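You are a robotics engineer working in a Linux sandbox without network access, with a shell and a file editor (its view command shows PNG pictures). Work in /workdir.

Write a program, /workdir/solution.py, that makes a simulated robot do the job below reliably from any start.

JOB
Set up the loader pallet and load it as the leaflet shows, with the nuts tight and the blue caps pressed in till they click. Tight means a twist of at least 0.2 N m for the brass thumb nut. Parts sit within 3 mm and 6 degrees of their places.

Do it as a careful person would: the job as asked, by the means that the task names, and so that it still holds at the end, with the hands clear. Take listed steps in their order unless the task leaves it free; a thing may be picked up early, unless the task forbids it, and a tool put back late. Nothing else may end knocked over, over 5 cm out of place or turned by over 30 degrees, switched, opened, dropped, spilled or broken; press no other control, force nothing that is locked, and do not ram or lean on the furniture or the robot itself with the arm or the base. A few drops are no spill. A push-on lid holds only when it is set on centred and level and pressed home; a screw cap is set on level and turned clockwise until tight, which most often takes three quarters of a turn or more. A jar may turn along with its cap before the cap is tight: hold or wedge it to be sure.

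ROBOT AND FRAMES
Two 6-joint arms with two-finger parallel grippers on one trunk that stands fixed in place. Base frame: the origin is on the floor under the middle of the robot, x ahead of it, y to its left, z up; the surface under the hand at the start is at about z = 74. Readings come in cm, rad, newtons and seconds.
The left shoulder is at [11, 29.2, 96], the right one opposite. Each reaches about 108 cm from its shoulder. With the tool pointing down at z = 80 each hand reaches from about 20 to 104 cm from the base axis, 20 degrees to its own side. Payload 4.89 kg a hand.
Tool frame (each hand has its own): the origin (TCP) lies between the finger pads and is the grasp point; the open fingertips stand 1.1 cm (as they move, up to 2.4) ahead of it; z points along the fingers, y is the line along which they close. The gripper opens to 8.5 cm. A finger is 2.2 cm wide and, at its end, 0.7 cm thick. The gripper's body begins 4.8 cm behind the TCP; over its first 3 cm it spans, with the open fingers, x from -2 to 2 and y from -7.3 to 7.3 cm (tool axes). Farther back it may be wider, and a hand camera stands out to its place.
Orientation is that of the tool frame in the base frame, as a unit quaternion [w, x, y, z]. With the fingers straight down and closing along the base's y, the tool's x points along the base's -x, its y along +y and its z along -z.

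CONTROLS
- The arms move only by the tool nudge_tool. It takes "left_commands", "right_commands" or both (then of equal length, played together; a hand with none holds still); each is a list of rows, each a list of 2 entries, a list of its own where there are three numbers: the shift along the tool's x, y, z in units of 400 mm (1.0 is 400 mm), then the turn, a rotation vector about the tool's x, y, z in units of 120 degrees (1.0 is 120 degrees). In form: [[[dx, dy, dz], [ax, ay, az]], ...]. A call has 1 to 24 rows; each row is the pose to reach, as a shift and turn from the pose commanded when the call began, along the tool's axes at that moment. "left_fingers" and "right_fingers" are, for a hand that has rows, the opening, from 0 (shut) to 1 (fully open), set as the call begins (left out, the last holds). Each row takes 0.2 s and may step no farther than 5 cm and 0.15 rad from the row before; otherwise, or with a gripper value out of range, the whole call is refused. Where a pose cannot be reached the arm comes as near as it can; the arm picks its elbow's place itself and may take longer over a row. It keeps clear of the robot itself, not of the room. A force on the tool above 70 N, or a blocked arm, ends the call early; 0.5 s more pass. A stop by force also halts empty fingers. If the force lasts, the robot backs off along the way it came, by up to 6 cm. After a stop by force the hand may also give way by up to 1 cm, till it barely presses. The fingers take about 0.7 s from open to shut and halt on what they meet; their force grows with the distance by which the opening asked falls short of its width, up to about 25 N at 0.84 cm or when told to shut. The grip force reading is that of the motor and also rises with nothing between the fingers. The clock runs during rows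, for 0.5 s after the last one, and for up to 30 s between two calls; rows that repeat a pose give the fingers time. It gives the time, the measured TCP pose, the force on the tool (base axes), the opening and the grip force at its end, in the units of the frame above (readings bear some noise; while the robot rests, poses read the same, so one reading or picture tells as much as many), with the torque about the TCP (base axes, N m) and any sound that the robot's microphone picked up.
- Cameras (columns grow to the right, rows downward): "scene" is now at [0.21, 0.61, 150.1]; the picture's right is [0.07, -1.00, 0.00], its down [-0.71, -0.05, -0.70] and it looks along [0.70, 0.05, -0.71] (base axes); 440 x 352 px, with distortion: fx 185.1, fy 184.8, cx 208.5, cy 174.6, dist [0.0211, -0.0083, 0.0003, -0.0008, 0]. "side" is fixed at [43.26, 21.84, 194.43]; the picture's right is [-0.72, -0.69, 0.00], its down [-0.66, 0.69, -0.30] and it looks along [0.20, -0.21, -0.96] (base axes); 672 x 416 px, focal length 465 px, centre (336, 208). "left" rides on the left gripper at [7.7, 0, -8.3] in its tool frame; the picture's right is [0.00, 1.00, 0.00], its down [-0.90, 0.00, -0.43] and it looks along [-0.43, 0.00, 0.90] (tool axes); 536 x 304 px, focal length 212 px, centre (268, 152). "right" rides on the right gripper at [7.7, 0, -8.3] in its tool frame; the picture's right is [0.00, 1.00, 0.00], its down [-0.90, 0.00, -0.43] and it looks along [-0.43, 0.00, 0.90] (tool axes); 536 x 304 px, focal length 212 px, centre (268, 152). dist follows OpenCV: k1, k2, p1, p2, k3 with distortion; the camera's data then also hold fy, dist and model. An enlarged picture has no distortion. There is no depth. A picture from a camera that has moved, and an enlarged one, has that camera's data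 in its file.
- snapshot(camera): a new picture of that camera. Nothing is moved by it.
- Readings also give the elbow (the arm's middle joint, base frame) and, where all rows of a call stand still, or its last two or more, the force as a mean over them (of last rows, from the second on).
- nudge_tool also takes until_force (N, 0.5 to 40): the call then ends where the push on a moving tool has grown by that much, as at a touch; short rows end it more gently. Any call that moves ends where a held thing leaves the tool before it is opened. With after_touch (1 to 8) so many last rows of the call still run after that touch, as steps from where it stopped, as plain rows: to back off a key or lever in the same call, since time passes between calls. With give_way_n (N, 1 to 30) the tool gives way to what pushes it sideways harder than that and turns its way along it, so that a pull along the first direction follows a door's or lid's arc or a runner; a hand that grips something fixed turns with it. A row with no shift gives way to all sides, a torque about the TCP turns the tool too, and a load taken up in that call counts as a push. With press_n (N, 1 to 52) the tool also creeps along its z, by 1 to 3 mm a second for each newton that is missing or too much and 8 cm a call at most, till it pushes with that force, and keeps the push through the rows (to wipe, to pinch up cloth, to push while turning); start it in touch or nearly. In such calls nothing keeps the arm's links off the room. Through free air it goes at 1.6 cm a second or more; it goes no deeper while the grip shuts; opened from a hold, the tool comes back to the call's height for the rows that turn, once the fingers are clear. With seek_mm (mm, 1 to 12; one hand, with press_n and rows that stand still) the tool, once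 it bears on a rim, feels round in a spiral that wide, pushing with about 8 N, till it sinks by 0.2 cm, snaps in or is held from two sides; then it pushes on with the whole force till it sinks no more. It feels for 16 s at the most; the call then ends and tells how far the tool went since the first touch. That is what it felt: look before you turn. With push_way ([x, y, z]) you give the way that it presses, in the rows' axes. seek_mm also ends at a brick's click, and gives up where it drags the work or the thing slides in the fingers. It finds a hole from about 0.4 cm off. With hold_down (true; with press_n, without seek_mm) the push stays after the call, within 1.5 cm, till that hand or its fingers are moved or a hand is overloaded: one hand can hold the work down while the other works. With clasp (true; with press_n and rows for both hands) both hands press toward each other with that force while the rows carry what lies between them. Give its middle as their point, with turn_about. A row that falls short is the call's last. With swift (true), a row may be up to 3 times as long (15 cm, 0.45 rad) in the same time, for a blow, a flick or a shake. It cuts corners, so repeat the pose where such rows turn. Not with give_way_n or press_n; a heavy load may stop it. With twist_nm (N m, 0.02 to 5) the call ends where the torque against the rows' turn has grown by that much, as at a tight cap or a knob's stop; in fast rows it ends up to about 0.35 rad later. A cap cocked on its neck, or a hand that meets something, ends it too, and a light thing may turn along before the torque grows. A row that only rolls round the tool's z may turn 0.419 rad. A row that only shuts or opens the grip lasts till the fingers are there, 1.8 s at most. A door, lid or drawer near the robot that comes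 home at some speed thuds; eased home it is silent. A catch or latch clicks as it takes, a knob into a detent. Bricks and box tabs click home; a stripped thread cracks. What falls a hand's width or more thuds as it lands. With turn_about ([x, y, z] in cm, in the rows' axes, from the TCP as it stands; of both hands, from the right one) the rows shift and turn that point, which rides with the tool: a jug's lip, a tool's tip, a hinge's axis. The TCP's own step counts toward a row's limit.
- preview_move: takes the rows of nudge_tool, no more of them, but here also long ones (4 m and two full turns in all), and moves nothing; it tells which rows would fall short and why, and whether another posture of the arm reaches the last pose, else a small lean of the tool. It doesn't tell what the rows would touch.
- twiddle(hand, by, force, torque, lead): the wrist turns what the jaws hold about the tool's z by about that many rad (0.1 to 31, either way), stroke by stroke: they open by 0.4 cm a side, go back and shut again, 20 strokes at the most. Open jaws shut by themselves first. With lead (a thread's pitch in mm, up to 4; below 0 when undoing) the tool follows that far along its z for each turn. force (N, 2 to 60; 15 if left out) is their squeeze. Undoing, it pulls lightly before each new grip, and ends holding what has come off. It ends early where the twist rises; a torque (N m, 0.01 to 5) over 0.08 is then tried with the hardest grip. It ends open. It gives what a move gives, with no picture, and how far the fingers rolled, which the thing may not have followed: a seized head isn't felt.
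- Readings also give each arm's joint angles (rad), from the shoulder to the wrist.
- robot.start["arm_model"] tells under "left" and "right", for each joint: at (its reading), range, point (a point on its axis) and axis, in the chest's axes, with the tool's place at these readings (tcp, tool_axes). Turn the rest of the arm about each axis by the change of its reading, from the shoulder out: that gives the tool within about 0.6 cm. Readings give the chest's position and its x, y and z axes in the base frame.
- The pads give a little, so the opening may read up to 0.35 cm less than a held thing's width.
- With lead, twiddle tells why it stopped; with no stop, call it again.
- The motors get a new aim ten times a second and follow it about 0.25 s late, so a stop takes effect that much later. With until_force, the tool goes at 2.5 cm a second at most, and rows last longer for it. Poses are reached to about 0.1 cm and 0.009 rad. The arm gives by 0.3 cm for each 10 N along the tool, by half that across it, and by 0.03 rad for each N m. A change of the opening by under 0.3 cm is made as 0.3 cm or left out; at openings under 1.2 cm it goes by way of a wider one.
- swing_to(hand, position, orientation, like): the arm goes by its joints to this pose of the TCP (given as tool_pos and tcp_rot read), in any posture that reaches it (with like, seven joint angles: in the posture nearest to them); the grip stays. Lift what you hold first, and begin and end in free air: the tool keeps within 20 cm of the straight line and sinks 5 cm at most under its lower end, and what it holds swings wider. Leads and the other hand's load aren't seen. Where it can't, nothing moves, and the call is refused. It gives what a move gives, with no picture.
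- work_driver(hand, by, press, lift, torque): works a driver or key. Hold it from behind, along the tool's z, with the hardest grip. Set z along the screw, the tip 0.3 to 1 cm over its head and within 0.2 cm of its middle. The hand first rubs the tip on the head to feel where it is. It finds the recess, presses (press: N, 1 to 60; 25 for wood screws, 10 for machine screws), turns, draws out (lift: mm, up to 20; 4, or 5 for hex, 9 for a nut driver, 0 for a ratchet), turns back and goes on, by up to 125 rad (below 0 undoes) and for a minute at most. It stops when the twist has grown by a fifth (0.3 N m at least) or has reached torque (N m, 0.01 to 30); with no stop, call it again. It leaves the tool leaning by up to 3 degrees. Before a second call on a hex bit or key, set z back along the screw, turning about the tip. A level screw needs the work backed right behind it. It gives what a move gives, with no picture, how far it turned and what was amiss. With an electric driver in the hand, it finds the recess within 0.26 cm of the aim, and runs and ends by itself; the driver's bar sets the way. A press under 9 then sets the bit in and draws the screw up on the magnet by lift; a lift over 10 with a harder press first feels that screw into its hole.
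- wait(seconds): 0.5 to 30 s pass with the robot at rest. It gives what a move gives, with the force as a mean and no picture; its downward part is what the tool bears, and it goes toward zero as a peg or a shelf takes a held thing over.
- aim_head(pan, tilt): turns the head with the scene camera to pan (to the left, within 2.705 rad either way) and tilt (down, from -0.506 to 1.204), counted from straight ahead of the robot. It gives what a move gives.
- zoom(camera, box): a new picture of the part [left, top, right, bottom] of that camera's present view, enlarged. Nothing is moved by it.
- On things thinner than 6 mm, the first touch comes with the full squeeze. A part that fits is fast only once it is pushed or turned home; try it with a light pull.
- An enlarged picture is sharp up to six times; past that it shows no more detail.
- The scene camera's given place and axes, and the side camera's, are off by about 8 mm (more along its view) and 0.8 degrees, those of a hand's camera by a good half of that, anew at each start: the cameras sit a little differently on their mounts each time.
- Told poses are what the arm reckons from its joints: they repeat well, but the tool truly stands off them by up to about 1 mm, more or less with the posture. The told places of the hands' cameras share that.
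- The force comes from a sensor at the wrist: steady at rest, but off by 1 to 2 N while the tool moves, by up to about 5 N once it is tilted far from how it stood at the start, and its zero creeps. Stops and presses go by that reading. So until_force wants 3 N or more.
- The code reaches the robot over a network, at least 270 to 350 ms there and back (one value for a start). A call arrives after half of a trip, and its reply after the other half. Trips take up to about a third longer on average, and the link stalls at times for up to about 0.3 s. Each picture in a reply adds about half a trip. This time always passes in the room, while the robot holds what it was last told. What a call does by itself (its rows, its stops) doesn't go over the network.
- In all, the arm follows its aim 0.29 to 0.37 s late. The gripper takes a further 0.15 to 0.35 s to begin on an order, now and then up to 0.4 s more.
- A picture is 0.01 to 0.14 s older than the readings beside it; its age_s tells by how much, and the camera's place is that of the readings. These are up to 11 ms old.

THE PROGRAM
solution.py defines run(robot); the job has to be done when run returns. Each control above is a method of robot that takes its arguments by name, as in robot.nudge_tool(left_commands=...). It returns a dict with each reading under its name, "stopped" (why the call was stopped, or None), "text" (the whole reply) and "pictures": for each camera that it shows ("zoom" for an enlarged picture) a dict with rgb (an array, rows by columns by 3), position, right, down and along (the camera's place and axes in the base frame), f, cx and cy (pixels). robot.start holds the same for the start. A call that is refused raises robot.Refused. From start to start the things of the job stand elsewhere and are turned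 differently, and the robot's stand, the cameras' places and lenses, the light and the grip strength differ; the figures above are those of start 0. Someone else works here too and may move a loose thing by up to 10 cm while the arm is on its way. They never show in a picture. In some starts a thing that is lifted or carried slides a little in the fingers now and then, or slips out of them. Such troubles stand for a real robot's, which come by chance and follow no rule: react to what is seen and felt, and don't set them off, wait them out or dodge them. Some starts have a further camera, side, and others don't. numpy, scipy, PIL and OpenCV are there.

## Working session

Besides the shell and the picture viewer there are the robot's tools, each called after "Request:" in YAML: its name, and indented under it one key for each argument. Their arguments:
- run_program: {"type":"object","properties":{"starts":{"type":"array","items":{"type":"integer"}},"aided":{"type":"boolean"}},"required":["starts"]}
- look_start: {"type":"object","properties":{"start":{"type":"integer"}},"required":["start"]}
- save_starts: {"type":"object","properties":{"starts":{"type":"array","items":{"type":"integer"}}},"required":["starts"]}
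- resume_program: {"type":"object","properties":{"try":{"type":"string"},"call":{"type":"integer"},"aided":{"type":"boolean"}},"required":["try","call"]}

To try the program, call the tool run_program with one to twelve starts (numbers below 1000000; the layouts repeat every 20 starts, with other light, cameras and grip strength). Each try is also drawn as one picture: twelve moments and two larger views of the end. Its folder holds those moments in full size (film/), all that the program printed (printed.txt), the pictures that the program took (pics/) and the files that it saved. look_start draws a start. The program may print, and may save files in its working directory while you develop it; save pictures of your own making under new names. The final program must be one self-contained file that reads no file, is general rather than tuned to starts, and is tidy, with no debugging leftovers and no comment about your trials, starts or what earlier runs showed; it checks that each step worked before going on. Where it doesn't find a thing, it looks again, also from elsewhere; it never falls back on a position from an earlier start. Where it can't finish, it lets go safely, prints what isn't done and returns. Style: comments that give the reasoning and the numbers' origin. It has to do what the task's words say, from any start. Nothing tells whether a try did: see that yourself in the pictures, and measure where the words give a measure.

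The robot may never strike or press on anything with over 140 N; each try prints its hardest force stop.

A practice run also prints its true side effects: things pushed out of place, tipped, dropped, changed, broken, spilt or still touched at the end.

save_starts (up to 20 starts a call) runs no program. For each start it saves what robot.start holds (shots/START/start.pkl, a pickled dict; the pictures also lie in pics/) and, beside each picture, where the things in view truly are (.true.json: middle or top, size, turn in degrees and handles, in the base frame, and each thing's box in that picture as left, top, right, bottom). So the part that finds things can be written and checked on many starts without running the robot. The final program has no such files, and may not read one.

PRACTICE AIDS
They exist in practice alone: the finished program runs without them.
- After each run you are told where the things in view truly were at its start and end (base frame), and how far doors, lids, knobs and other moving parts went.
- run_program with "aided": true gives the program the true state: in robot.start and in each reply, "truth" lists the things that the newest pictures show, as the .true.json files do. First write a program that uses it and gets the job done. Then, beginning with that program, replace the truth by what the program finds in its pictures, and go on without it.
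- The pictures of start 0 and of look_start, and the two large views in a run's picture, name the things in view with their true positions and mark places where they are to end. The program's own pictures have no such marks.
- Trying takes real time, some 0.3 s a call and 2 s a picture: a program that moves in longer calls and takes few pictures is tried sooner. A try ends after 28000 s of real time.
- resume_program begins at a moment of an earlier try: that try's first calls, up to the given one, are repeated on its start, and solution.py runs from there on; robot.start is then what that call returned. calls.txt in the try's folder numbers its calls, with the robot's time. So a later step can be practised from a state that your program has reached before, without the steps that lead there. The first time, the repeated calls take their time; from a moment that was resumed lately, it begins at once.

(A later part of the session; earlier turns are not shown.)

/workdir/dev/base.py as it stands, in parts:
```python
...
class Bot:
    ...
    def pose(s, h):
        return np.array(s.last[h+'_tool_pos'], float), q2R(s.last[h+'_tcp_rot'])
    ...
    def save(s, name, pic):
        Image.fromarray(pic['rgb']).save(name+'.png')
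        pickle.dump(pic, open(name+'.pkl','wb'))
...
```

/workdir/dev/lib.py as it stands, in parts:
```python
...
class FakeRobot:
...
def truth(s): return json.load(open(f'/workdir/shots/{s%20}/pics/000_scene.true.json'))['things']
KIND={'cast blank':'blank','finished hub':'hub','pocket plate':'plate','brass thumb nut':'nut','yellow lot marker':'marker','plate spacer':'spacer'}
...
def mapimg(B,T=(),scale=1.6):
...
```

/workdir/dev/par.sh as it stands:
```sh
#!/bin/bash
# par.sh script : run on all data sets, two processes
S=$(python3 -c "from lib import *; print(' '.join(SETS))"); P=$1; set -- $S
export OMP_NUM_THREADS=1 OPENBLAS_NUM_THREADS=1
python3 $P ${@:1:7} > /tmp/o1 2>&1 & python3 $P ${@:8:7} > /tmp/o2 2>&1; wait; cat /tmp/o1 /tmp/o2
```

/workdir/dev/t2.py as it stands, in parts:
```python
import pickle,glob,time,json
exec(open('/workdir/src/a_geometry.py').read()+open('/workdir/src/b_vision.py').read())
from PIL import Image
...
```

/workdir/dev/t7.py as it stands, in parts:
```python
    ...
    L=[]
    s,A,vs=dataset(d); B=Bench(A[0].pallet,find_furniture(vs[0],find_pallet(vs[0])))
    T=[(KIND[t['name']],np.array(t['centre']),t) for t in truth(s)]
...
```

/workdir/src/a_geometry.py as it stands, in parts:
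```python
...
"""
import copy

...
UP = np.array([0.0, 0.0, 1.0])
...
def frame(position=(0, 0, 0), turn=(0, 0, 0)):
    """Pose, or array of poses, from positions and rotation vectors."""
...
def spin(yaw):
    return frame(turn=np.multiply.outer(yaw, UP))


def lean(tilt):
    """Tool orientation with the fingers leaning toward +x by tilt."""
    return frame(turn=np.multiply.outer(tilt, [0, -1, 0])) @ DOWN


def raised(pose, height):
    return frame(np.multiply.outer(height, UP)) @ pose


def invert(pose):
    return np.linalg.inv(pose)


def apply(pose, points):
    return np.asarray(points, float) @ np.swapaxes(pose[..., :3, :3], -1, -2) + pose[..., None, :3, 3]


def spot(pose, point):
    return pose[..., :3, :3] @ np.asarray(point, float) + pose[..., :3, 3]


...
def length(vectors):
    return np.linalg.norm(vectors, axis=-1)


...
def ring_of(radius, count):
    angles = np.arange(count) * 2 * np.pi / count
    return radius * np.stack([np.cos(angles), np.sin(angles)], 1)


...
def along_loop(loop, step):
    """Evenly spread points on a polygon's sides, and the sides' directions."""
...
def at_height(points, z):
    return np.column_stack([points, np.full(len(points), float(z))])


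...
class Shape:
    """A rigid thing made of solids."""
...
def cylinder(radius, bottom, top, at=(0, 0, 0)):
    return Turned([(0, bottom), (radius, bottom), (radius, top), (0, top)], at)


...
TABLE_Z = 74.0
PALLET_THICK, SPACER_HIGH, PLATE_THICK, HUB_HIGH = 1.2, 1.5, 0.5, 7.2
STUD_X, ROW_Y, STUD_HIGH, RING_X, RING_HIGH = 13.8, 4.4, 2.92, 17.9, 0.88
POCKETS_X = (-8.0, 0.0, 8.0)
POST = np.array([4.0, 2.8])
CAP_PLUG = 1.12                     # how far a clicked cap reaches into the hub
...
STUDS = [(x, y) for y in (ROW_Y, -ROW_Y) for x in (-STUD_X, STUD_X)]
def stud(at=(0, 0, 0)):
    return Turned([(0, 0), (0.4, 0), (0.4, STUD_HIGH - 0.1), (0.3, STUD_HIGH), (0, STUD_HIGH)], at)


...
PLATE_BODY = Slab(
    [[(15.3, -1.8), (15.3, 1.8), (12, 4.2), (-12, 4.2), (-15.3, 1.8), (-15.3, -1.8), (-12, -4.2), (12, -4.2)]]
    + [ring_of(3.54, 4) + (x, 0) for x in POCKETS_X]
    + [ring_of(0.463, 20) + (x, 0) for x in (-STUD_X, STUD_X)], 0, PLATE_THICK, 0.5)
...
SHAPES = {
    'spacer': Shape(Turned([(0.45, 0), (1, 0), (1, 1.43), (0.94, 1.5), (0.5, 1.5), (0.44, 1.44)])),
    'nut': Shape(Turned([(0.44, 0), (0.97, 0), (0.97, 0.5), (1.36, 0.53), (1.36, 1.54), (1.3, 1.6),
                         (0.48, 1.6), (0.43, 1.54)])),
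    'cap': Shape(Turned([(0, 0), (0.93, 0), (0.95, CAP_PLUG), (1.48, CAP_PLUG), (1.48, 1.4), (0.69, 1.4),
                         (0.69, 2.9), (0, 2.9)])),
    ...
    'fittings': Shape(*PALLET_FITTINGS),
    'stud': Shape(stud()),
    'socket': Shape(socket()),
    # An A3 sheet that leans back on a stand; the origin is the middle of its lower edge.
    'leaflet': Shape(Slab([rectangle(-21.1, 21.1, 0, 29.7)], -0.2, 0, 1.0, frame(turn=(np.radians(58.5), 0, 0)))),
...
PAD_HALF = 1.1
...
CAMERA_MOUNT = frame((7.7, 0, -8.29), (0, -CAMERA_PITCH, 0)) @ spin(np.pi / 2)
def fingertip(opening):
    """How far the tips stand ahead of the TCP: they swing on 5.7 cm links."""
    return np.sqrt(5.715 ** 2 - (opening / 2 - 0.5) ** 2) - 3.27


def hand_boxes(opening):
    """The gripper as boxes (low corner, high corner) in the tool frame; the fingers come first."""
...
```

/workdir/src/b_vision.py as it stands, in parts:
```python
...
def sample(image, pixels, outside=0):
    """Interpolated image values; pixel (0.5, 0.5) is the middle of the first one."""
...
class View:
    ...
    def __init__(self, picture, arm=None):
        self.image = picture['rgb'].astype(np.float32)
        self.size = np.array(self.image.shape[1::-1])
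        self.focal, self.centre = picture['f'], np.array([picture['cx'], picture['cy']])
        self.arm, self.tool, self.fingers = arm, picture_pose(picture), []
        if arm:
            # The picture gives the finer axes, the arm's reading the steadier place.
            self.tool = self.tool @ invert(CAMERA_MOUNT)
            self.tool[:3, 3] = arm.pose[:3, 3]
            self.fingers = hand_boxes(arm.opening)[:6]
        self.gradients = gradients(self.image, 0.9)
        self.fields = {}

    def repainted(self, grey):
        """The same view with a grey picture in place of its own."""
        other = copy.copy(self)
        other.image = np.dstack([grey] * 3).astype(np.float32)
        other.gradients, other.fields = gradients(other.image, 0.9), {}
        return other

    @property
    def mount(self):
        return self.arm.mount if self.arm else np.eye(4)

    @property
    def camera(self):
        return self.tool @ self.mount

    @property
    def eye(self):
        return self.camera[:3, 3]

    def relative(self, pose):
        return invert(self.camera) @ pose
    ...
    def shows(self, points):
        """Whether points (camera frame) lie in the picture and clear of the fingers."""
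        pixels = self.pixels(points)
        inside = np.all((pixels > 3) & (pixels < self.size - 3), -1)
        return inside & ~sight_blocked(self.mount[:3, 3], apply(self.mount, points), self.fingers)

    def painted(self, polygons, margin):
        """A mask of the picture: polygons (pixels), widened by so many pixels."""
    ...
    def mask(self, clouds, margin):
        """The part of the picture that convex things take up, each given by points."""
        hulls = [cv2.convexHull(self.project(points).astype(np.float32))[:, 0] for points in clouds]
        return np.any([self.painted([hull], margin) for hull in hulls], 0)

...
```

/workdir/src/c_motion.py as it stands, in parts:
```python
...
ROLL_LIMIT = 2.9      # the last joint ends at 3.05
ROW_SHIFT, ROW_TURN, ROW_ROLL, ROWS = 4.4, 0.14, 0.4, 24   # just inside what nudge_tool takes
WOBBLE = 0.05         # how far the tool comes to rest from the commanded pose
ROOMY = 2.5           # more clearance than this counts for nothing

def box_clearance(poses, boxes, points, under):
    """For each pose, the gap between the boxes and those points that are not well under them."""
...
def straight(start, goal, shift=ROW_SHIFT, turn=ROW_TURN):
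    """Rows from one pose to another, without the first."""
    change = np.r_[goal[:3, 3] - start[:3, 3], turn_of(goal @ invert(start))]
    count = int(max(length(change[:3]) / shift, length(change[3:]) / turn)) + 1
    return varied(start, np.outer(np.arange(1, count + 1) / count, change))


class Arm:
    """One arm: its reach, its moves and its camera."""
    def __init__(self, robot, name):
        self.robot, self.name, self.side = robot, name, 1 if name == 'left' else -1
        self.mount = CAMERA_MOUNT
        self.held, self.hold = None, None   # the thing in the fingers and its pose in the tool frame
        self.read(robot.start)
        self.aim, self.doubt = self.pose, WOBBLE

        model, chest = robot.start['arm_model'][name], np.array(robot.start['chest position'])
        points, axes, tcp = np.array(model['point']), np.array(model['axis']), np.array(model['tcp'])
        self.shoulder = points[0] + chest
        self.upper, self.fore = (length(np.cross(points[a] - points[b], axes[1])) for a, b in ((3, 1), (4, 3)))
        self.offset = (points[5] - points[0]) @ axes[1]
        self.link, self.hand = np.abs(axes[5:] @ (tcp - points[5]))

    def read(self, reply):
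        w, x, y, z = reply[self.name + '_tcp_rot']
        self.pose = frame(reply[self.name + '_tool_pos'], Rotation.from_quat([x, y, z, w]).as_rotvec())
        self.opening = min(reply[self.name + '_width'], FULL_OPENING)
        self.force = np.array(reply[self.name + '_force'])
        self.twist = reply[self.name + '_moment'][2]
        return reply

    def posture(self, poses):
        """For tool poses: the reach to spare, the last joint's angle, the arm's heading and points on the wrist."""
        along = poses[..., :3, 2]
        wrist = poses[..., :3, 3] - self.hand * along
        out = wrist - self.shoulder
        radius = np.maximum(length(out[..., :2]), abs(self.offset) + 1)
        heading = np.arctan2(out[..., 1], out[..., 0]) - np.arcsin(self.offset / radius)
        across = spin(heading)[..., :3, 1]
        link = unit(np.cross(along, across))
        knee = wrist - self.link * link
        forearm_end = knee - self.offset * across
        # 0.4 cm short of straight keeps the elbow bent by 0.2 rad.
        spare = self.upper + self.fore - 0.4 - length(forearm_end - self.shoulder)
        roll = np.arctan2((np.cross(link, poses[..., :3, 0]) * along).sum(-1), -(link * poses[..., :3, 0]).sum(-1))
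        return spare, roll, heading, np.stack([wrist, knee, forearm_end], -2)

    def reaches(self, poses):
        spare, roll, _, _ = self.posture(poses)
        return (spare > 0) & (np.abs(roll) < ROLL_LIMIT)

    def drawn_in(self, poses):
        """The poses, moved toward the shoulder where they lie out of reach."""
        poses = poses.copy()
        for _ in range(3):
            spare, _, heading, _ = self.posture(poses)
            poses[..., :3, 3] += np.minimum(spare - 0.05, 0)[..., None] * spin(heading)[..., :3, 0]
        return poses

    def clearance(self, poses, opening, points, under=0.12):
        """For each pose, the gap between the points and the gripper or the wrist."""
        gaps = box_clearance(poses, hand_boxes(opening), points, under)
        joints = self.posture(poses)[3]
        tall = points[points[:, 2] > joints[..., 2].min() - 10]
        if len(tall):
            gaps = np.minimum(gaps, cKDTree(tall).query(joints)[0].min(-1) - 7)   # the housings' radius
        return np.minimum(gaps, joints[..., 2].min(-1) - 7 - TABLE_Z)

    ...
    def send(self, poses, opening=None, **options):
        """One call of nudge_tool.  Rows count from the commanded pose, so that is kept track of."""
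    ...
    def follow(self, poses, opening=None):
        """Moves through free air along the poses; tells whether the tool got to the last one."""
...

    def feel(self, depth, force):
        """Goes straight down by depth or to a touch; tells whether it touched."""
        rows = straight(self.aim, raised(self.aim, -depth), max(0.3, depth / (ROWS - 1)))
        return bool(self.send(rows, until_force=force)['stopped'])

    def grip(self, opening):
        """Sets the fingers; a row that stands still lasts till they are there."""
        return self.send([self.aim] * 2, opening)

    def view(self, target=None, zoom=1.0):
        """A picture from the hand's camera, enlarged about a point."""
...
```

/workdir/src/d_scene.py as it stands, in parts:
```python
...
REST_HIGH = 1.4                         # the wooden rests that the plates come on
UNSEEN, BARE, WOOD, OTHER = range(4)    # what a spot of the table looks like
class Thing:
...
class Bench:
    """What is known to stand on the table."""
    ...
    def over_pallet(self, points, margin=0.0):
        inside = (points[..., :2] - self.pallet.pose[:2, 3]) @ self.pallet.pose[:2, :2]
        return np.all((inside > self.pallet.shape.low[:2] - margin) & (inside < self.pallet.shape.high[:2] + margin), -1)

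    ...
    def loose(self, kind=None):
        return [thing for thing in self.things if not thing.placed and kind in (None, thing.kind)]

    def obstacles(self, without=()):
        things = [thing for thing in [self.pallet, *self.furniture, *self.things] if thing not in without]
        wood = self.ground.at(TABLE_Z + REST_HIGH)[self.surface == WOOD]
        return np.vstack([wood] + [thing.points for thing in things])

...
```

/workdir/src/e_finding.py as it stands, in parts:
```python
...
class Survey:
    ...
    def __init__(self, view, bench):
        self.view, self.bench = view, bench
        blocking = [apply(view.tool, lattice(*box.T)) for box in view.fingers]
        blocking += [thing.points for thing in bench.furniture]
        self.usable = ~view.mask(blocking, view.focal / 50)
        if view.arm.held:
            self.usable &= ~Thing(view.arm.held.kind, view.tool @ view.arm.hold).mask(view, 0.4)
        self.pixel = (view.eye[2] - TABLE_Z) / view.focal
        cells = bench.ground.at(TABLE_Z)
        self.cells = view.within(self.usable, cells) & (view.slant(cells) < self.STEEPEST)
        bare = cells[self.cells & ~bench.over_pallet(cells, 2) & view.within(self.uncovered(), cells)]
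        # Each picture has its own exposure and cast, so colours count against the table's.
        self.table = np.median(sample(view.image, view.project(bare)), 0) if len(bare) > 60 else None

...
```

```bash
cd /workdir && sed -n '/^def run/,$p' runs/009_start3/solution.py | grep -n -i -A28 "stroke" | cut -c1-210 | head -70; echo; sed -n '/^def run/,$p' runs/011_start3/solution.py | cut -c1-200; tail -32 runs/011_start3/printed.txt | cut -c1-120
```

```text
def run(robot):
    b = Bot(robot); L = Arm(b,'left'); R = Arm(b,'right')
    def roll(a, st, **kw):
        n=int(np.ceil(abs(a)/st)); p,R=L.cmd
        r=L.call([(p,R@Rot.from_rotvec([0,0,a*k/n]).as_matrix()) for k in range(1,n+1)]+[(p,R@Rot.from_rotvec([0,0,a]).as_matrix())],**kw); print('roll',yawof(b.pose('left')[1]),r['left_moment'][2],r.
    for i in range(12):
        r=roll(0.06,0.06)
        if r.get('heard'): break
    L.grip(4); L.rel([0,0,10]); L.go([50,40,100],DOWN)
    # settling
    def mv(p,ease,hold):
        p0,R0=b.pose('right'); d=np.array(p)-p0; n=max(1,int(np.ceil(np.linalg.norm(d)/4.5)))
        ts=list(np.arange(1,n+1)/n)
        rows=[[list(map(float,R0.T@d*t/40)),[0,0,0]] for t in ts+[1]*hold]
        b.last=robot.nudge_tool(right_commands=rows); a=b.pose('right')[0]; b.last=robot.wait(seconds=0.5); c=b.pose('right')[0]
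        print('mv',np.round(d,2),hold,'err',np.round(a-p,2),np.round(c-p,2),b.last['right_tcp_rot'])
    for hold in (0,1,2):
        mv([70,-20,95],0,hold); mv([70,-20,95],0,hold); mv([70,-20,95],0,hold); mv([70,-20,90],0,hold); mv([55,-45,95],0,hold)
    for k in range(6): mv([55+0.03*k,-45+0.03*k,95],0,1)
    print(b.last.get("right joints allow a turn about the tool's z of"))
    # both faces of the flag
    for yaw in (80,-80):
        look(b,'right',[62.9,-46.7,78.5],24,yaw,10,1,off=10); zoom_at(b,'right',[62.9,-46.7,78],4,'flag%d'%yaw)
roll 59.7 0.2 None 2.72
roll 56.1 0.02 None 2.68
roll 52.5 0.1 None 2.68
roll 49.2 0.13 None 2.64
roll 46.2 0.3 None 2.68
roll 42.7 0.27 None 2.68
roll 39.2 0.27 None 2.72
roll 35.7 0.19 None 2.72
mv [15.   19.97 -5.23] 0 err [-0.1  -0.15  0.1 ] [-0.09 -0.15  0.11] [0.0, 0.0, 1.0, 0.001]
mv [ 0.09  0.15 -0.11] 0 err [ 0.03  0.07 -0.11] [ 0.03  0.06 -0.11] [0.0, 0.0, 1.0, 0.001]
mv [-0.03 -0.06  0.11] 0 err [0.03 0.07 0.02] [0.03 0.07 0.01] [0.0, 0.0, 1.0, 0.001]
mv [-0.03 -0.07 -5.01] 0 err [-0.01 -0.05  0.02] [ 0.   -0.05 -0.02] [0.0, 0.0, 1.0, 0.001]
mv [-15.   -24.95   5.02] 0 err [-0.02  0.06  0.02] [-0.02  0.07  0.02] [0.0, 0.0, 1.0, 0.001]
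mv [ 1.502e+01  2.493e+01 -2.000e-02] 1 err [-0.04  0.03 -0.04] [0.03 0.03 0.01] [0.0, 0.0, 1.0, 0.001]
mv [-0.03 -0.03 -0.01] 1 err [ 0.02 -0.09 -0.01] [ 0.02 -0.09 -0.01] [0.0, 0.0, 1.0, 0.001]
mv [-0.02  0.09  0.01] 1 err [-0.08  0.01 -0.01] [-0.08  0.01 -0.01] [0.0, 0.0, 1.0, 0.001]
mv [ 0.08 -0.01 -4.99] 1 err [0.06 0.04 0.  ] [0.06 0.04 0.02] [0.0, 0.0, 1.0, 0.001]
mv [-15.06 -25.04   4.98] 1 err [-0.01  0.02  0.01] [-0.01  0.02  0.01] [0.0, 0.0, 1.0, 0.001]
mv [ 1.501e+01  2.498e+01 -1.000e-02] 2 err [-0.05 -0.03 -0.02] [-0.06 -0.04 -0.01] [0.0, 0.0, 1.0, 0.001]
mv [0.06 0.04 0.01] 2 err [ 0.06 -0.01 -0.05] [ 0.06 -0.01 -0.05] [0.0, 0.0, 1.0, 0.001]
mv [-0.06  0.01  0.05] 2 err [-0.04 -0.01  0.08] [-0.04 -0.01  0.07] [0.0, 0.0, 1.0, 0.001]
mv [ 0.04  0.01 -5.07] 2 err [ 0.01  0.   -0.03] [ 0.01  0.   -0.02] [0.0, 0.0, 1.0, 0.001]
mv [-15.01 -25.     5.02] 2 err [ 0.01  0.07 -0.02] [ 0.02  0.07 -0.01] [0.0, 0.0, 1.0, 0.001]
mv [-0.02 -0.07  0.01] 1 err [ 0.01 -0.05  0.01] [ 0.01 -0.05  0.01] [0.0, 0.0, 1.0, 0.001]
mv [ 0.02  0.08 -0.01] 1 err [-0.02 -0.08  0.01] [-0.02 -0.08  0.01] [0.0, 0.0, 1.0, 0.001]
mv [ 0.05  0.11 -0.01] 1 err [ 0.07  0.09 -0.01] [ 0.07  0.08 -0.01] [0.0, 0.0, 1.0, 0.001]
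mv [-0.04 -0.05  0.01] 1 err [-0.06 -0.04  0.  ] [-0.06 -0.04  0.  ] [0.0, 0.0, 1.0, 0.001]
mv [0.09 0.07 0.  ] 1 err [0.01 0.06 0.  ] [0.02 0.06 0.  ] [0.0, 0.0, 1.0, 0.001]
mv [ 0.01 -0.03  0.  ] 1 err [-0.02  0.03  0.  ] [-0.02  0.03  0.  ] [0.0, 0.0, 1.0, 0.001]
None
move right [ 62.68 -47.97  93.33] -> [62.71, -48.07, 93.29] None [-0.1, -0.2, 0.2] 8.48 []
move right [ 62.68 -45.43  93.33] -> [62.57, -45.41, 93.33] None [0.7, -1.5, -0.2] 8.48 []
```

```bash
cd /workdir && sed -n '/^def run/,$p' runs/009_start3/solution.py | head -42 | cut -c1-230; grep -n -E "^(roll|turn|fw|str|scr|tight)" runs/009_start3/printed.txt | head -24 | cut -c1-200; head -12 runs/011_start3/printed.txt | cut -c1-100; grep -c . runs/010_start3/printed.txt; grep -E "^roll" runs/010_start3/printed.txt | cut -c1-60 | paste - - - | head
```

```text
def run(robot):
    b = Bot(robot); L = Arm(b,'left'); Rr = Arm(b,'right')
    studs=[[59.61,9.79],[68.40,9.78],[59.58,-17.81],[68.38,-17.82]]
    st=studs[0]
    L.go(st+[88],Rz(140)@DOWN,4); L.go(st+[80.1],hold=2); L.grip(0,'grip')
    def roll(a, st, **kw):
        n=int(np.ceil(abs(a)/st)); p,R=L.cmd
        r=L.call([(p,R@Rot.from_rotvec([0,0,a*k/n]).as_matrix()) for k in range(1,n+1)],**kw); print(yawof(b.pose('left')[1]),end=' '); L.say('roll'); return r
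    for i in range(3):
        r=roll(1.5,0.2,twist_nm=0.1)
        if r['stopped']: break
    for i in range(8):
        roll(0.1,0.05)
    L.grip(4); L.rel([0,0,8]); L.go([50,40,100],DOWN)
    R=Rr; pc=[59.595,-4.01]
    hub=[52.28,-48.22]
    R.go(hub+[92],DOWN,4.6); R.go(hub+[78.6+tip(3.2)],step=2); R.grip(0,'grip'); R.rel([0,0,8],hold=2,tag='lift'); zoom_at(b,'right',b.pose('right')[0]+[0,0,3],1.6,'hub_held')
    R.go(pc+[R.cmd[0][2]]); R.rel([0,0,-4.3],tag='over'); R.rel([0,0,-3.2],step=0.3,until_force=5,tag='down'); R.grip(4.6); R.rel([0,0,8])
    cap=[64.09,-30.43]
    R.go(cap+[90],DOWN,2.8); R.go(cap+[75.55+tip(1.4)],step=2); R.grip(0,'grip'); R.rel([0,0,11],hold=2,tag='lift'); zoom_at(b,'right',b.pose('right')[0]+[0,0,-2],3,'cap_held')
    p=b.pose('right')[0]; R.go(pc+[89]); R.go(pc+[82.4+0.3+1.55+tip(1.4)],hold=2,tag='over'); zoom_at(b,'right',b.pose('right')[0]+[0,0,-3],3,'cap_over')
    R.rel([0,0,-1.6],step=0.15,until_force=4,tag='down'); zoom_at(b,'right',b.pose('right')[0]+[0,0,-3],3,'cap_down')
    for i in range(8):
        R.rel([0,0,-0.15],hold=2,tag='push')
    zoom_at(b,'right',b.pose('right')[0]+[0,0,-3],3,'cap_push')
    R.grip(2.8); R.rel([0,0,6]); zoom_at(b,'right',pc+[82],3,'cap_done')
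    mk=[62.88,-46.66]
    R.go(mk+[92],DOWN,2); R.go(mk+[77.5+tip(0.4)],step=2); R.grip(0,'grip'); R.rel([0,0,6],hold=2,tag='lift'); zoom_at(b,'right',b.pose('right')[0]+[0,0,-2],2,'mk_held')
    ring=[63.96,-21.91]
    R.go(ring+[86],Rz(90)@DOWN); R.rel([0,0,-3.7],tag='over'); R.rel([0,0,-1.6],step=0.15,until_force=4,tag='down'); R.grip(2); R.rel([0,0,8]);  zoom_at(b,'right',ring+[78],2,'mk_done')
roll 73.6 0.32 None 2.68
roll 70.3 0.32 None 2.68
roll 66.7 0.3 None 2.68
roll 63.3 0.24 None 2.72
roll 59.7 0.2 None 2.72
roll 56.1 0.02 None 2.68
roll 52.5 0.1 None 2.68
roll 49.2 0.13 None 2.64
roll 46.2 0.3 None 2.68
roll 42.7 0.27 None 2.68
roll 39.2 0.27 None 2.72
roll 35.7 0.19 None 2.72
21
```

```bash
cd /workdir && sed -n '/^def run/,$p' runs/010_start3/solution.py | cut -c1-230 | head -40; cut -c1-200 runs/010_start3/printed.txt; head -20 runs/009_start3/printed.txt | cut -c1-220
```

```text
def run(robot):
    b = Bot(robot); L = Arm(b,'left'); R = Arm(b,'right')
    for i in range(7):
        r=R.rel([0,0,-0.15],hold=2,tag='push')
        if r['right_force'][2]>32: break
    print(list(r.keys()))
    zoom_at(b,'right',b.pose('right')[0]+[0,0,-3],3,'cap_push')
    R.rel([0,0,1.0],hold=2,tag='up'); R.rel([0,0,0.3],hold=2,tag='pull'); R.rel([0,0,0.3],hold=2,tag='pull')
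    R.rel([0,0,-0.6],hold=2,tag='back')
    R.grip(2.8); R.rel([0,0,8]); R.go([55,-40,100])
    st=[59.61,9.79]
    L.go(st+[88],Rz(140)@DOWN,4); L.go(st+[80.0],hold=2); L.grip(0,'grip')
    def roll(a, st, **kw):
        n=int(np.ceil(abs(a)/st)); p,R=L.cmd
        r=L.call([(p,R@Rot.from_rotvec([0,0,a*k/n]).as_matrix()) for k in range(1,n+1)],**kw); print(yawof(b.pose('left')[1]),end=' '); L.say('roll'); return r
    for i in range(6):
        r=roll(0.8,0.1,twist_nm=0.15)
        if r['stopped']: break
    for i in range(6):
        roll(0.02,0.05)
push 637.2 [59.6, -3.93, 85.25] F [-1.3, -1.8, 6.7] M [0.07, 0.0, 0.03] w 1.4 42.1 []
push 638.8 [59.61, -3.93, 85.24] F [-1.8, -1.9, 9.3] M [0.04, 0.01, 0.03] w 1.4 42.1 []
push 640.3 [59.6, -3.93, 85.24] F [-0.2, -2.5, 13.2] M [0.06, -0.01, 0.02] w 1.4 42.0 []
push 641.8 [59.62, -3.92, 85.23] F [-3.1, -3.1, 15.6] M [0.06, 0.05, 0.03] w 1.4 41.9 []
push 643.3 [59.57, -3.95, 85.17] F [-2.1, -3.9, 17.7] M [0.02, -0.03, 0.04] w 1.4 41.8 ['heard: snap']
push 644.8 [59.59, -3.92, 85.17] F [-4.5, -5.5, 20.4] M [0.0, 0.0, 0.03] w 1.4 41.6 []
push 646.3 [59.59, -3.94, 85.16] F [-5.5, -3.9, 24.2] M [-0.05, 0.07, 0.03] w 1.4 41.8 []
['stopped', 'text', 't', 'left_tool_pos', 'left_tcp_rot', 'left_force', 'left_mean force', 'left_moment', 'left_width', 'left_grasp_force', 'left_joint angles', 'left_elbow', 'right_tool_pos', 'right_
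up 648.5 [59.57, -3.94, 85.17] F [2.1, -1.2, 2.1] M [0.04, -0.14, 0.02] w 1.4 41.7 []
pull 650.0 [59.56, -3.89, 85.16] F [-0.3, -0.7, -5.5] M [0.08, -0.05, 0.02] w 1.4 41.7 []
pull 651.6 [59.59, -3.88, 85.45] F [0.2, -0.3, -7.2] M [0.03, 0.03, 0.01] w 1.4 41.5 []
back 653.1 [59.57, -3.9, 85.15] F [-1.0, -1.4, 2.2] M [0.07, 0.0, 0.02] w 1.4 41.7 []
grip 667.2 [59.61, 9.77, 79.95] F [-0.2, 0.9, -0.1] M [-0.08, -0.03, 0.0] w 2.68 41.8 []
94.3 roll 669.7 [59.61, 9.77, 79.93] F [-0.2, 0.5, -0.3] M [-0.04, -0.03, 0.08] w 2.68 41.7 []
82.8 roll 671.2 [59.6, 9.77, 79.93] F [-0.1, 1.2, -0.5] M [-0.12, -0.03, -0.2] w 2.68 41.5 ['stopped in row 3 (left hand): the torque grew by the amount asked; the commanded pose is now the measured o
82.8 roll 672.4 [59.6, 9.77, 79.93] F [0.8, 0.7, -0.4] M [-0.02, 0.0, 0.17] w 2.68 41.8 []
81.5 roll 673.5 [59.6, 9.77, 79.93] F [-0.2, 0.3, -0.9] M [-0.1, -0.15, 0.21] w 2.68 41.6 []
80.3 roll 674.6 [59.6, 9.77, 79.93] F [0.5, -0.1, -1.2] M [-0.07, -0.15, 0.22] w 2.68 41.8 []
79.3 roll 675.7 [59.6, 9.77, 79.93] F [1.4, -0.1, -1.0] M [-0.05, 0.02, 0.28] w 2.68 41.9 []
78.2 roll 677.0 [59.6, 9.77, 79.92] F [-0.5, 0.3, -0.4] M [-0.05, -0.05, 0.31] w 2.68 41.8 []
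76.9 roll 678.2 [59.6, 9.77, 79.92] F [0.6, 0.0, -0.5] M [-0.07, -0.07, 0.31] w 2.64 42.2 []
grip 556.4 [59.65, 9.73, 80.12] F [-0.6, -0.5, 0.1] M [-0.17, 0.05, 0.0] w 2.72 41.6 []
54.0 roll 558.9 [59.56, 9.74, 80.08] F [-4.1, -2.8, -0.4] M [-0.06, -0.08, 0.01] w 2.72 41.3 []
-31.7 roll 561.4 [59.54, 9.79, 80.07] F [-3.4, 0.1, 0.2] M [-0.05, -0.02, 0.01] w 2.72 41.7 []
-117.6 roll 564.8 [59.64, 9.82, 80.03] F [-0.2, 0.5, -0.2] M [-0.14, -0.08, 0.0] w 2.72 42.2 []
-123.4 roll 566.9 [59.64, 9.82, 80.03] F [-0.2, 0.4, -3.7] M [-0.12, -0.07, -0.01] w 2.72 42.1 []
-129.1 roll 568.4 [59.65, 9.81, 80.02] F [-0.4, 0.4, -4.5] M [-0.08, -0.03, 0.0] w 2.72 42.0 []
-135.0 roll 569.7 [59.65, 9.81, 80.02] F [-0.9, 0.2, -4.5] M [-0.07, -0.12, 0.01] w 2.72 41.8 []
-140.6 roll 571.0 [59.65, 9.8, 80.02] F [0.2, 0.1, -4.2] M [-0.06, 0.05, 0.01] w 2.72 41.8 []
-146.5 roll 572.3 [59.66, 9.8, 80.02] F [0.3, -0.3, -4.1] M [0.01, 0.07, 0.01] w 2.72 42.4 []
-152.1 roll 573.6 [59.66, 9.8, 80.02] F [-0.6, 0.3, -4.2] M [-0.09, -0.06, 0.0] w 2.72 41.9 []
-157.9 roll 575.0 [59.66, 9.79, 80.02] F [0.0, 0.3, -4.4] M [-0.07, 0.01, 0.01] w 2.72 42.1 []
-163.4 roll 576.3 [59.66, 9.79, 80.01] F [-0.2, 0.2, -4.6] M [-0.07, -0.02, 0.01] w 2.72 41.7 []
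grip 591.5 [52.22, -48.2, 80.97] F [0.1, 0.4, 0.3] M [0.13, 0.05, 0.03] w 3.2 41.4 []
lift 593.1 [52.26, -48.19, 88.95] F [0.2, -0.3, -7.0] M [0.02, 0.03, 0.01] w 3.2 42.3 []
over 598.6 [59.55, -4.08, 84.8] F [0.0, -0.7, -7.1] M [0.08, -0.01, 0.01] w 3.2 41.8 []
down 601.6 [59.61, -4.11, 82.2] F [0.4, -0.3, -5.1] M [0.08, 0.04, 0.02] w 3.2 41.8 ["stopped in row 11 (right hand): the force on the tool changed by as much as was asked; the commanded pose now lies on the row's line, 
grip 612.6 [64.05, -30.33, 77.95] F [-0.1, -0.9, 0.4] M [0.12, -0.04, 0.02] w 1.4 42.1 []
lift 614.5 [64.01, -30.32, 88.92] F [0.6, -0.3, -0.2] M [0.02, 0.09, 0.0] w 1.4 41.9 []
over 620.5 [59.56, -3.86, 86.68] F [-0.1, -0.8, 0.1] M [0.1, -0.02, 0.03] w 1.4 42.0 []
down 622.9 [59.56, -3.88, 86.32] F [0.4, -0.9, 0.8] M [0.05, 0.04, 0.02] w 1.4 41.2 ["stopped in row 5 (right hand): the force on the tool changed by as much as was asked; the commanded pose now lies on the row's line, a
```

```bash
cd /workdir && python3 - <<'E'
s=open('src/b_vision.py').read()
s=s.replace("        self.fields = {}\n\n    def repainted","        self.fields, self.hidden = {}, None\n\n    def without(self, things):\n        \"\"\"The same view, with the things blotted out.\"\"\"\n        other = copy.copy(self)\n        other.hidden = np.any([thing.mask(self, 0.12) for thing in things], 0).astype(np.float32) if things else None\n        return other\n\n    def repainted")
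s=s.replace("""        inside = np.all((pixels > 3) & (pixels < self.size - 3), -1)
""","""        inside = np.all((pixels > 3) & (pixels < self.size - 3), -1)
        if self.hidden is not None:
            inside &= sample(self.hidden, pixels) == 0
""")
open('src/b_vision.py','w').write(s)

s=open('src/a_geometry.py').read()
s=s.replace("    'stud': Shape(stud()),\n","    'stud': Shape(stud()),\n    'stud tip': Shape(stud(), cylinder(0.463, 0, SPACER_HIGH + PLATE_THICK)),\n")
open('src/a_geometry.py','w').write(s)

s=open('src/c_motion.py').read()
s=s.replace('''        gaps = box_clearance(poses, hand_boxes(opening), points, under)
''','''        boxes = hand_boxes(opening)
        gaps = np.minimum(box_clearance(poses, boxes[:6], points, under),
                          box_clearance(poses, boxes[6:], points, max(under, 1.0)) - 0.3)   # the body is known roughly
''')
s=s.replace('''        return (spare > 0) & (np.abs(roll) < ROLL_LIMIT)
''','''        return (spare > 0) & (np.abs(roll) < ROLL_LIMIT) & (self.side * poses[..., 1, 3] > -ACROSS)
''')
s=s.replace("ROOMY = 2.5 ","ACROSS = 33.0         # how far a hand may work on the other's side, where that one waits\nROOMY = 3.0 ")
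s=s.replace("        self.twist = reply[self.name + '_moment'][2]\n","        self.twist = reply[self.name + '_moment'][2]\n        self.heard += str(reply.get('heard', ''))\n")
s=s.replace("        self.read(robot.start)\n","        self.heard = ''\n        self.read(robot.start)\n")
old=s[s.index("    def feel("):s.index("    def grip(")]
new='''    def feel(self, goal, force, step):
        """Goes to the goal or to a touch; tells whether it touched.

        A stop comes 0.3 s late, so short rows make it gentle.
        """
        rows = straight(self.aim, goal, max(step, length(goal[:3, 3] - self.aim[:3, 3]) / (ROWS - 1)))
        return bool(self.send(rows, until_force=force)['stopped'])

    def press(self, force, rows=5, **options):
        """Presses straight down, however the tool leans."""
        return self.send([self.aim] * rows, press_n=force, push_way=(-self.aim[2, :3]).tolist(), **options)

    def rise(self, height):
        self.follow(straight(self.aim, self.drawn_in(raised(self.aim, height)), 1.2))

'''
s=s.replace(old,new)
s=s.replace('''    def posture(self''','''    @property
    def load(self):
        """The held thing where it is now."""
        return Thing(self.held.kind, self.pose @ self.hold)

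    def posture(self''',1)
open('src/c_motion.py','w').write(s)

s=open('src/e_finding.py').read()
s=s.replace("~Thing(view.arm.held.kind, view.tool @ view.arm.hold).mask(view, 0.4)","~view.arm.load.mask(view, 0.4)")
open('src/e_finding.py','w').write(s)
E
cat > src/f_planning.py <<'E'
# ---------------------------------------------------------------- planning

# The width between the pads, and how low the fingertips go over the part's underside.
GRIPS = {'spacer': (2.0, 0.3), 'nut': (2.7, 0.45), 'cap': (1.4, 1.55), 'hub': (3.2, 4.5), 'blank': (3.3, 4.6),
         'marker': (0.4, 3.4), 'plate': (1.2, 0.7)}
# A leaning tool reaches farther and gets by the leaflet; upright is best.
TILTS = np.radians([0, 11, -11, 22, -22, 34, -34, 45, -45])
STEEPEST_AT_SITE = {'nut': 0.0, 'cap': 0.4, 'plate': 0.4}
FIRST_STROKE = 3.2    # the turn that a nut gets on its stud before it is let go
LEAST_GAP = 0.2


class Site:
    """A place on the pallet.  The part slides in by depth; the mark is what to aim by."""

    def __init__(self, kind, pose, depth, mark):
        self.kind, self.pose, self.depth, self.mark, self.thing = kind, pose, depth, mark, None


def lay_out(pallet):
    """All sites, in the leaflet's order."""
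    def at(x, y, z=0.0):
        return pallet @ frame((x, y, z))

    top = SPACER_HIGH + PLATE_THICK
    rows = {y: Thing('plate', at(0, y, SPACER_HIGH)) for y in (ROW_Y, -ROW_Y)}
    return ([Site('spacer', at(x, y), STUD_HIGH, Thing('stud', at(x, y))) for x, y in STUDS]
            + [Site('plate', row.pose, STUD_HIGH - SPACER_HIGH, Thing('pallet', pallet)) for row in rows.values()]
            + [Site('nut', at(x, y, top), STUD_HIGH - top, Thing('stud tip', at(x, y))) for x, y in STUDS]
            + [Site('hub', at(x, ROW_Y), top, rows[ROW_Y]) for x in POCKETS_X]
            + [Site('cap', at(x, ROW_Y, HUB_HIGH - CAP_PLUG), CAP_PLUG, Thing('hub', at(x, ROW_Y))) for x in POCKETS_X]
            + [Site('blank', at(x, -ROW_Y), top, rows[-ROW_Y]) for x in POCKETS_X]
            + [Site('marker', at(RING_X, 0), RING_HIGH, Thing('socket', at(RING_X, 0)))])


def ideal_hold(kind, tilt):
    """The part's pose in the tool frame.  The pads' lowest corner keeps its height at any tilt."""
    width, floor = GRIPS[kind]
    tip = (0.7 * np.sin(tilt), 0, floor + PAD_HALF * abs(np.sin(tilt)))
    tool = frame(tip) @ lean(tilt) @ frame((0, 0, -fingertip(width)))
    if kind == 'plate':
        # By a post, closing toward the plate's middle: its weight can't twist it in the pads then.
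        tool = frame((*POST, 0)) @ spin(np.arctan2(POST[1], POST[0]) + np.pi / 2) @ tool
    return invert(tool)


def symmetries(kind):
    return spin(np.arange(0, 2 * np.pi - 0.01, np.pi if kind in ('plate', 'marker') else np.pi / 12))


class Stance:
    """How a hand takes a part or puts it down: the part's pose as it is held, and the fingers' opening."""

    def __init__(self, cost=np.inf, arm=None, pose=None, hold=None, opening=None, target=None):
        self.cost, self.arm, self.pose, self.hold, self.opening, self.target = cost, arm, pose, hold, opening, target

    def __bool__(self):
        return bool(np.isfinite(self.cost))

    @property
    def tool(self):
        return self.pose @ invert(self.hold)


def cheapest(stances):
    return min(stances, key=lambda stance: stance.cost, default=Stance())


class Planner:
    def __init__(self, bench, arms):
        self.bench, self.arms = bench, arms

    def hemmed_in(self, thing, without, start):
        """Whether loose things are in the way of a part that moves straight up or down."""
        others = [other.points for other in self.bench.loose() if other not in without]
        column = np.vstack([thing.points + height * UP for height in np.arange(start, 7, 0.6)])
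        return bool(others) and cKDTree(np.vstack(others)).query(column, distance_upper_bound=0.33)[0].min() < 1

    def stance(self, arm, hold, target, without=()):
        """The best way for a hand with this hold to be at a thing or a site."""
        kind, at_site = target.kind, isinstance(target, Site)
        width, without = GRIPS[kind][0], [target, *without]
        poses = target.pose @ symmetries(kind)
        tools = poses @ invert(hold)
        spare, rolls, _, _ = arm.posture(tools)
        usable = arm.reaches(tools) & arm.reaches(raised(tools, target.depth + 1 if at_site else 2))
        if not usable.any() or self.hemmed_in(Thing(kind, target.pose), without, 0 if at_site else 0.9):
            return Stance()
        points = self.bench.obstacles(without)
        points = points[length(points[:, :2] - target.pose[:2, 3]) < 40]
        closed = np.minimum(*(arm.clearance(raised(tools[usable], h), width, points) for h in (0, 3)))
        # The camera should see the place, and the wrist shouldn't turn for nothing.
        eyes = (raised(tools[usable], 7) @ CAMERA_MOUNT)[:, None, :3, 3]
        aim = spot(target.pose, (0, 0, SHAPES[kind].high[2] + (target.depth if at_site else 0)))
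        sight = cKDTree(points).query(aim + np.linspace(0.15, 1, 15)[:, None] * (eyes - aim))[0].min(1)
        costs = 0.6 * np.maximum(1.5 - sight, 0) + 0.03 * np.abs(rolls - arm.posture(arm.aim)[1])[usable]
        costs += 0.1 * np.maximum(1 - spare[usable], 0) + 0.01 * max(0, -arm.side * target.pose[1, 3])
        stances = []
        for play in (0.9, 0.5):
            opening = max(width + 2 * play, 1.6)
            gaps = np.minimum(closed, arm.clearance(tools[usable], opening, points))
            if at_site and kind == 'nut':
                # The hand spins all the way round there, clockwise, which lowers the last joint's angle.
                gaps = np.where(rolls[usable] > FIRST_STROKE - ROLL_LIMIT + 0.1, gaps.min(), -1)
            total = np.where(gaps > LEAST_GAP, costs + 2 * np.maximum(0.9 - gaps, 0) + (0.9 - play), np.inf)
            stances.append(Stance(total.min(), arm, poses[usable][total.argmin()], hold, opening, target))
        return cheapest(stances)

    def stances(self, targets, tilt, without=()):
        """For a tilt, all the ways in which a hand can be at one of the targets, best first."""
        found = []
        for target, arm in itertools.product(targets, self.arms):
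            if not isinstance(target, Site) or abs(tilt) <= STEEPEST_AT_SITE.get(target.kind, 1):
                found.append(self.stance(arm, ideal_hold(target.kind, tilt), target, without))
                found[-1].cost += abs(tilt) + 0.3 * target.failures
        return sorted(filter(None, found), key=lambda stance: stance.cost)

    def first(self, targets, without=()):
        """A way to be at one of the targets with the least tilt."""
        return next((found[0] for found in (self.stances(targets, tilt, without) for tilt in TILTS) if found), Stance())

    def direct(self, things, sites):
        """The best pair of stances by which one hand brings one of the things to one of the sites."""
        best, best_cost = None, np.inf
        for tilt in TILTS:
            if best_cost < 2 * abs(tilt) + 0.2 or abs(tilt) > STEEPEST_AT_SITE.get(sites[0].kind, 1):
                break
            for take in self.stances(things, tilt):
                if take.cost + abs(tilt) < best_cost:
                    put = cheapest(self.stance(take.arm, take.hold, site, [take.target]) for site in sites)
                    cost = take.cost + put.cost + abs(tilt) + (0.3 * put.target.failures if put else 0)
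                    if cost < best_cost:
                        best, best_cost = (take, put), cost
        return best

    def free_spot(self, thing, stances, near):
        """Where to set a thing down so that the hands of all these stances can get at it; or None.

        Small parts want bare table.  A plate may also lie on the pallet or a rest, as at the start.
        """
        bench, ground, kind = self.bench, self.bench.ground, thing.kind
        on_pallet = bench.over_pallet(ground.points, 1.6)
        surface = ndimage.median_filter(bench.surface, 3)
        taken = (surface != BARE) | on_pallet
        heights = np.select([bench.over_pallet(ground.points), surface == WOOD], [PALLET_THICK, REST_HIGH], 0)
        if kind == 'plate':
            taken &= ~on_pallet & ~ndimage.binary_dilation(surface == WOOD, iterations=4)
        # The thing's old place counts as taken, as something may lie beneath it.
        fittings = bench.pallet.points[bench.pallet.points[:, 2] > bench.pallet.pose[2, 3] + 0.3]
        taken[ground.cells(np.vstack([fittings] + [t.points for t in [thing, *bench.things, *bench.furniture]]))] = True
        room = ndimage.distance_transform_edt(np.pad(~taken, 1))[1:-1, 1:-1] * ground.step

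        places = at_height(ground.points[::3, ::3][room[::3, ::3] > 3], TABLE_Z)
        yaws = np.arange(0, np.pi - 0.01, np.pi / 18) if kind in ('plate', 'marker') else [0.0]
        poses = (frame(places)[:, None] @ spin(np.array(yaws))).reshape(-1, 4, 4)
        outline = PLATE_BODY.loops[0] if kind == 'plate' else ring_of(thing.shape.radius, 8)
        cells = ground.cells(apply(poses, at_height(along_loop(outline, 1.5)[0], 0)))
        gaps, levels = room[cells].min(1), heights[cells].max(1)
        poses[:, 2, 3] += levels
        merits = np.minimum(gaps, 5) - 0.04 * length(poses[:, :2, 3] - near[:2]) - 2 * heights[cells].std(1)
        for index in np.argsort(-merits)[gaps[np.argsort(-merits)] > 1.0][:1500]:
            spot_thing = Thing(kind, poses[index])
            if all(self.stance(s.arm, s.hold, spot_thing, [thing]).cost < 1.5 for s in stances):
                return spot_thing
        return None

    def culprit(self, targets):
        """A way to take the loose thing that is most in the way of one of the targets."""
        for target in targets:
            others = [other for other in self.bench.loose() if other is not target]
            if self.first([target], others):
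                tree = cKDTree(Thing(target.kind, target.pose).points)
                for other in sorted(others, key=lambda other: tree.query(other.points)[0].min())[:3]:
                    take = self.first([other])
                    if take:
                        return take
        return Stance()
E
sed -i 's/^import copy$/import copy\nimport itertools/' src/a_geometry.py
sed -i 's/self.kind, self.pose, self.depth, self.mark, self.thing = kind, pose, depth, mark, None/self.kind, self.pose, self.depth, self.mark = kind, pose, depth, mark\n        self.thing, self.failures = None, 0/' src/f_planning.py
dev/mk.sh; cd dev; cat >> lib.py <<'E'
def bench_of(d):
    s=int(d.split('start')[1].strip('/')); r=FakeRobot(s); A=[Arm(r,'left'),Arm(r,'right')]
    c=pickle.load(open(f'/workdir/runs/{d}/cal.pk','rb'))
    B=Bench(c[0][1],[Thing(k,p,True) for k,p in pickle.load(open(f'/workdir/runs/{d}/furn.pk','rb'))])
    M,B.surface=pickle.load(open(f'/workdir/runs/{d}/map.pk','rb')); B.things=[Thing(k,p,False,q) for k,p,q in M]
    return s,A,B
E
sed -i 's/B=Bench(A\[0\].pallet,find_furniture(vs\[0\],find_pallet(vs\[0\])))/B=Bench(A[0].pallet,[Thing(k,p,True) for k,p in pickle.load(open(f"\/workdir\/runs\/{d}\/furn.pk","rb"))])/' t7.py; ./par.sh t7.py | grep -v true | grep -v '^ *$'
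cat > t11.py <<'E'
from lib import *
for d in sys.argv[1:]:
    s,A,B=bench_of(d); P=Planner(B,A); S=lay_out(B.pallet.pose); out=[]; t0=time.time()
    for k,c,t in [(KIND[t['name']],np.array(t['centre']),t) for t in truth(s)]:
        if k=='spacer' and min(length(x.middle-c) for x in B.things if x.kind==k)>1: B.things.append(Thing(k,frame((*c[:2],74))))
    def tl(st): return int(round(np.degrees(np.arcsin(invert(st.hold)[:2,2]@(invert(st.hold)[:3,:3]@[-1,0,0])[:2]/max(1e-6,length(invert(st.hold)[:2,0])))))) 
    for it in range(40):
        op=[x for x in S if not x.thing]
        if not op: break
        sites=[x for x in op if x.kind==op[0].kind]; things=B.loose(op[0].kind)
        if not things: out.append('MISSING'); break
        pl=P.direct(things,sites)
        if pl:
            a,b=pl; t=a.target; t.pose=b.pose; t.placed=True; b.target.thing=t
            out.append(f'{t.kind[:2]}{a.arm.name[0]}{tl(a) or ""}'+(f'({a.cost:.1f},{b.cost:.1f})' if a.cost+b.cost>1 else '')); continue
        take=P.first(things); put=P.first(sites,[take.target]) if take else Stance()
        if take and put: sp=P.free_spot(take.target,[take,put],put.pose[:3,3]); w='RELAY'
        else:
            take=P.culprit(sites if take else things); w='ASIDE'
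            if not take: out.append('STUCK'); break
            sp=P.free_spot(take.target,[take],take.pose[:3,3])
        if sp is None: out.append(w+' NOSPOT'); break
        out.append(f'{w}[{take.target.kind}{take.arm.name[0]}{tl(take) or ""}]'); take.target.pose=sp.pose
        if take.target.kind=='plate': Image.fromarray(mapimg(B)).save(f'/tmp/aside{s}.png')
    print(s,round(time.time()-t0),' '.join(out),flush=True)
E
./par.sh t11.py
```

```text
012_start0 {'plate': 2, 'cap': 3, 'nut': 4, 'spacer': 3, 'blank': 3, 'hub': 3, 'marker': 1} 1.4 s/view
    spacer [61.1 35.8 74.7] err 9.90
013_start1 {'plate': 2, 'hub': 3, 'nut': 4, 'spacer': 4, 'blank': 3, 'marker': 1, 'cap': 3} 1.3 s/view
013_start2 {'plate': 2, 'blank': 3, 'cap': 3, 'nut': 4, 'spacer': 4, 'hub': 3, 'marker': 1} 2.5 s/view
    plate [52.8 14.6 76.1] err 0.27; plate [ 56.4 -27.   76.5] err 0.29
013_start5 {'plate': 2, 'cap': 3, 'spacer': 4, 'marker': 1, 'blank': 3, 'nut': 4, 'hub': 3} 3.4 s/view
013_start6 {'plate': 2, 'hub': 3, 'cap': 3, 'nut': 4, 'spacer': 4, 'blank': 3, 'marker': 1} 3.0 s/view
    plate [58.6 12.2 76.5] err 0.30
013_start7 {'plate': 2, 'cap': 3, 'nut': 4, 'spacer': 3, 'blank': 3, 'hub': 3, 'marker': 1} 1.4 s/view
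    spacer [48.2 25.8 74.8] err 38.94; plate [ 50.5 -32.3  76.5] err 0.31
013_start8 {'plate': 2, 'cap': 3, 'nut': 4, 'blank': 3, 'spacer': 4, 'hub': 3, 'marker': 1} 1.5 s/view
013_start9 {'plate': 2, 'blank': 3, 'cap': 3, 'nut': 4, 'spacer': 4, 'marker': 1, 'hub': 3} 1.5 s/view
013_start11 {'plate': 2, 'hub': 3, 'cap': 3, 'nut': 4, 'spacer': 4, 'blank': 3, 'marker': 1} 1.4 s/view
    plate [45.5 24.9 76. ] err 0.25
013_start12 {'plate': 2, 'nut': 4, 'spacer': 4, 'blank': 3, 'cap': 3, 'hub': 3, 'marker': 1} 2.6 s/view
013_start13 {'plate': 2, 'hub': 3, 'nut': 4, 'spacer': 4, 'blank': 3, 'cap': 3, 'marker': 1} 3.5 s/view
    plate [50.9 19.5 76.5] err 0.28
012_start15 {'plate': 2, 'cap': 3, 'nut': 4, 'spacer': 4, 'marker': 1, 'blank': 3, 'hub': 3} 2.8 s/view
    plate [59.4  7.  76.5] err 0.25
013_start16 {'plate': 2, 'blank': 3, 'cap': 3, 'nut': 4, 'spacer': 4, 'marker': 1, 'hub': 3} 1.5 s/view
    plate [ 56.6 -19.4  76.3] err 0.29
013_start19 {'plate': 2, 'hub': 3, 'nut': 4, 'spacer': 4, 'blank': 3, 'cap': 3, 'marker': 1} 1.5 s/view
    plate [45.7 14.5 76.5] err 0.30
0 3 spl spl ASIDE[platel] spl spl11 plr plr nul nul nul(1.4,0.2) RELAY[nutl11] nur hur hur hur11 car car car11 bll bll bll11 mar
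1 4 spl spl spl spl plr pll nul nul nul nur hur hur hur car car car bll bll bll mar
2 6 spl spl spl spl11(0.4,0.7) plr pll nul nul nur RELAY[nutl] nur hur hur hur car car car11 bll bll bll mar
5 3 spl spl spl spl11 plr pll nul RELAY[nutl11] nul RELAY[nutl11] nur RELAY[nutl22] nur hur hur hur22 car car car11 bll bll bll mar
6 5 spl spl spl spl22(0.4,0.7) plr pll nul nul nul RELAY[nutl] nur hur hur hur car car car bll bll bll mar
7 4 spr spl spl ASIDE[platel] spr plr plr nul nul nur RELAY[nutl] nur hur hur hur car car car bll bll bll mar
8 3 spl spl spr11 spl11 plr pll nul nul nur RELAY[nutl] nur hur hur hur car car car bll bll bll mar
9 5 spl spl spr spl plr plr nul nul nur nur hur hur hur car car car bll bll bll mar
11 4 spl spl spr spl plr pll nul nul nur nur hur hur hur car car car bll bll bll mar
12 5 spl spr spl spr plr pll nur nul nul RELAY[nutl] nur hur hur hur car car car bll bll blr mar
13 4 spl spl spl spl plr pll nul nul nul nul hur hur hur car car car bll bll bll mar
15 6 spl spl spr spl11 plr plr nul nul nur RELAY[nutl] nur hur hur hur car car car bll bll bll mar
16 5 spl spl spr(0.6,0.5) spr(1.3,0.5) plr plr nul nul nur nur hur hur hur car car car11 blr bll bll mar
19 4 spl spl spr spl plr pll nul nul nul nul hur hur hur car car car bll bll bll mar
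```

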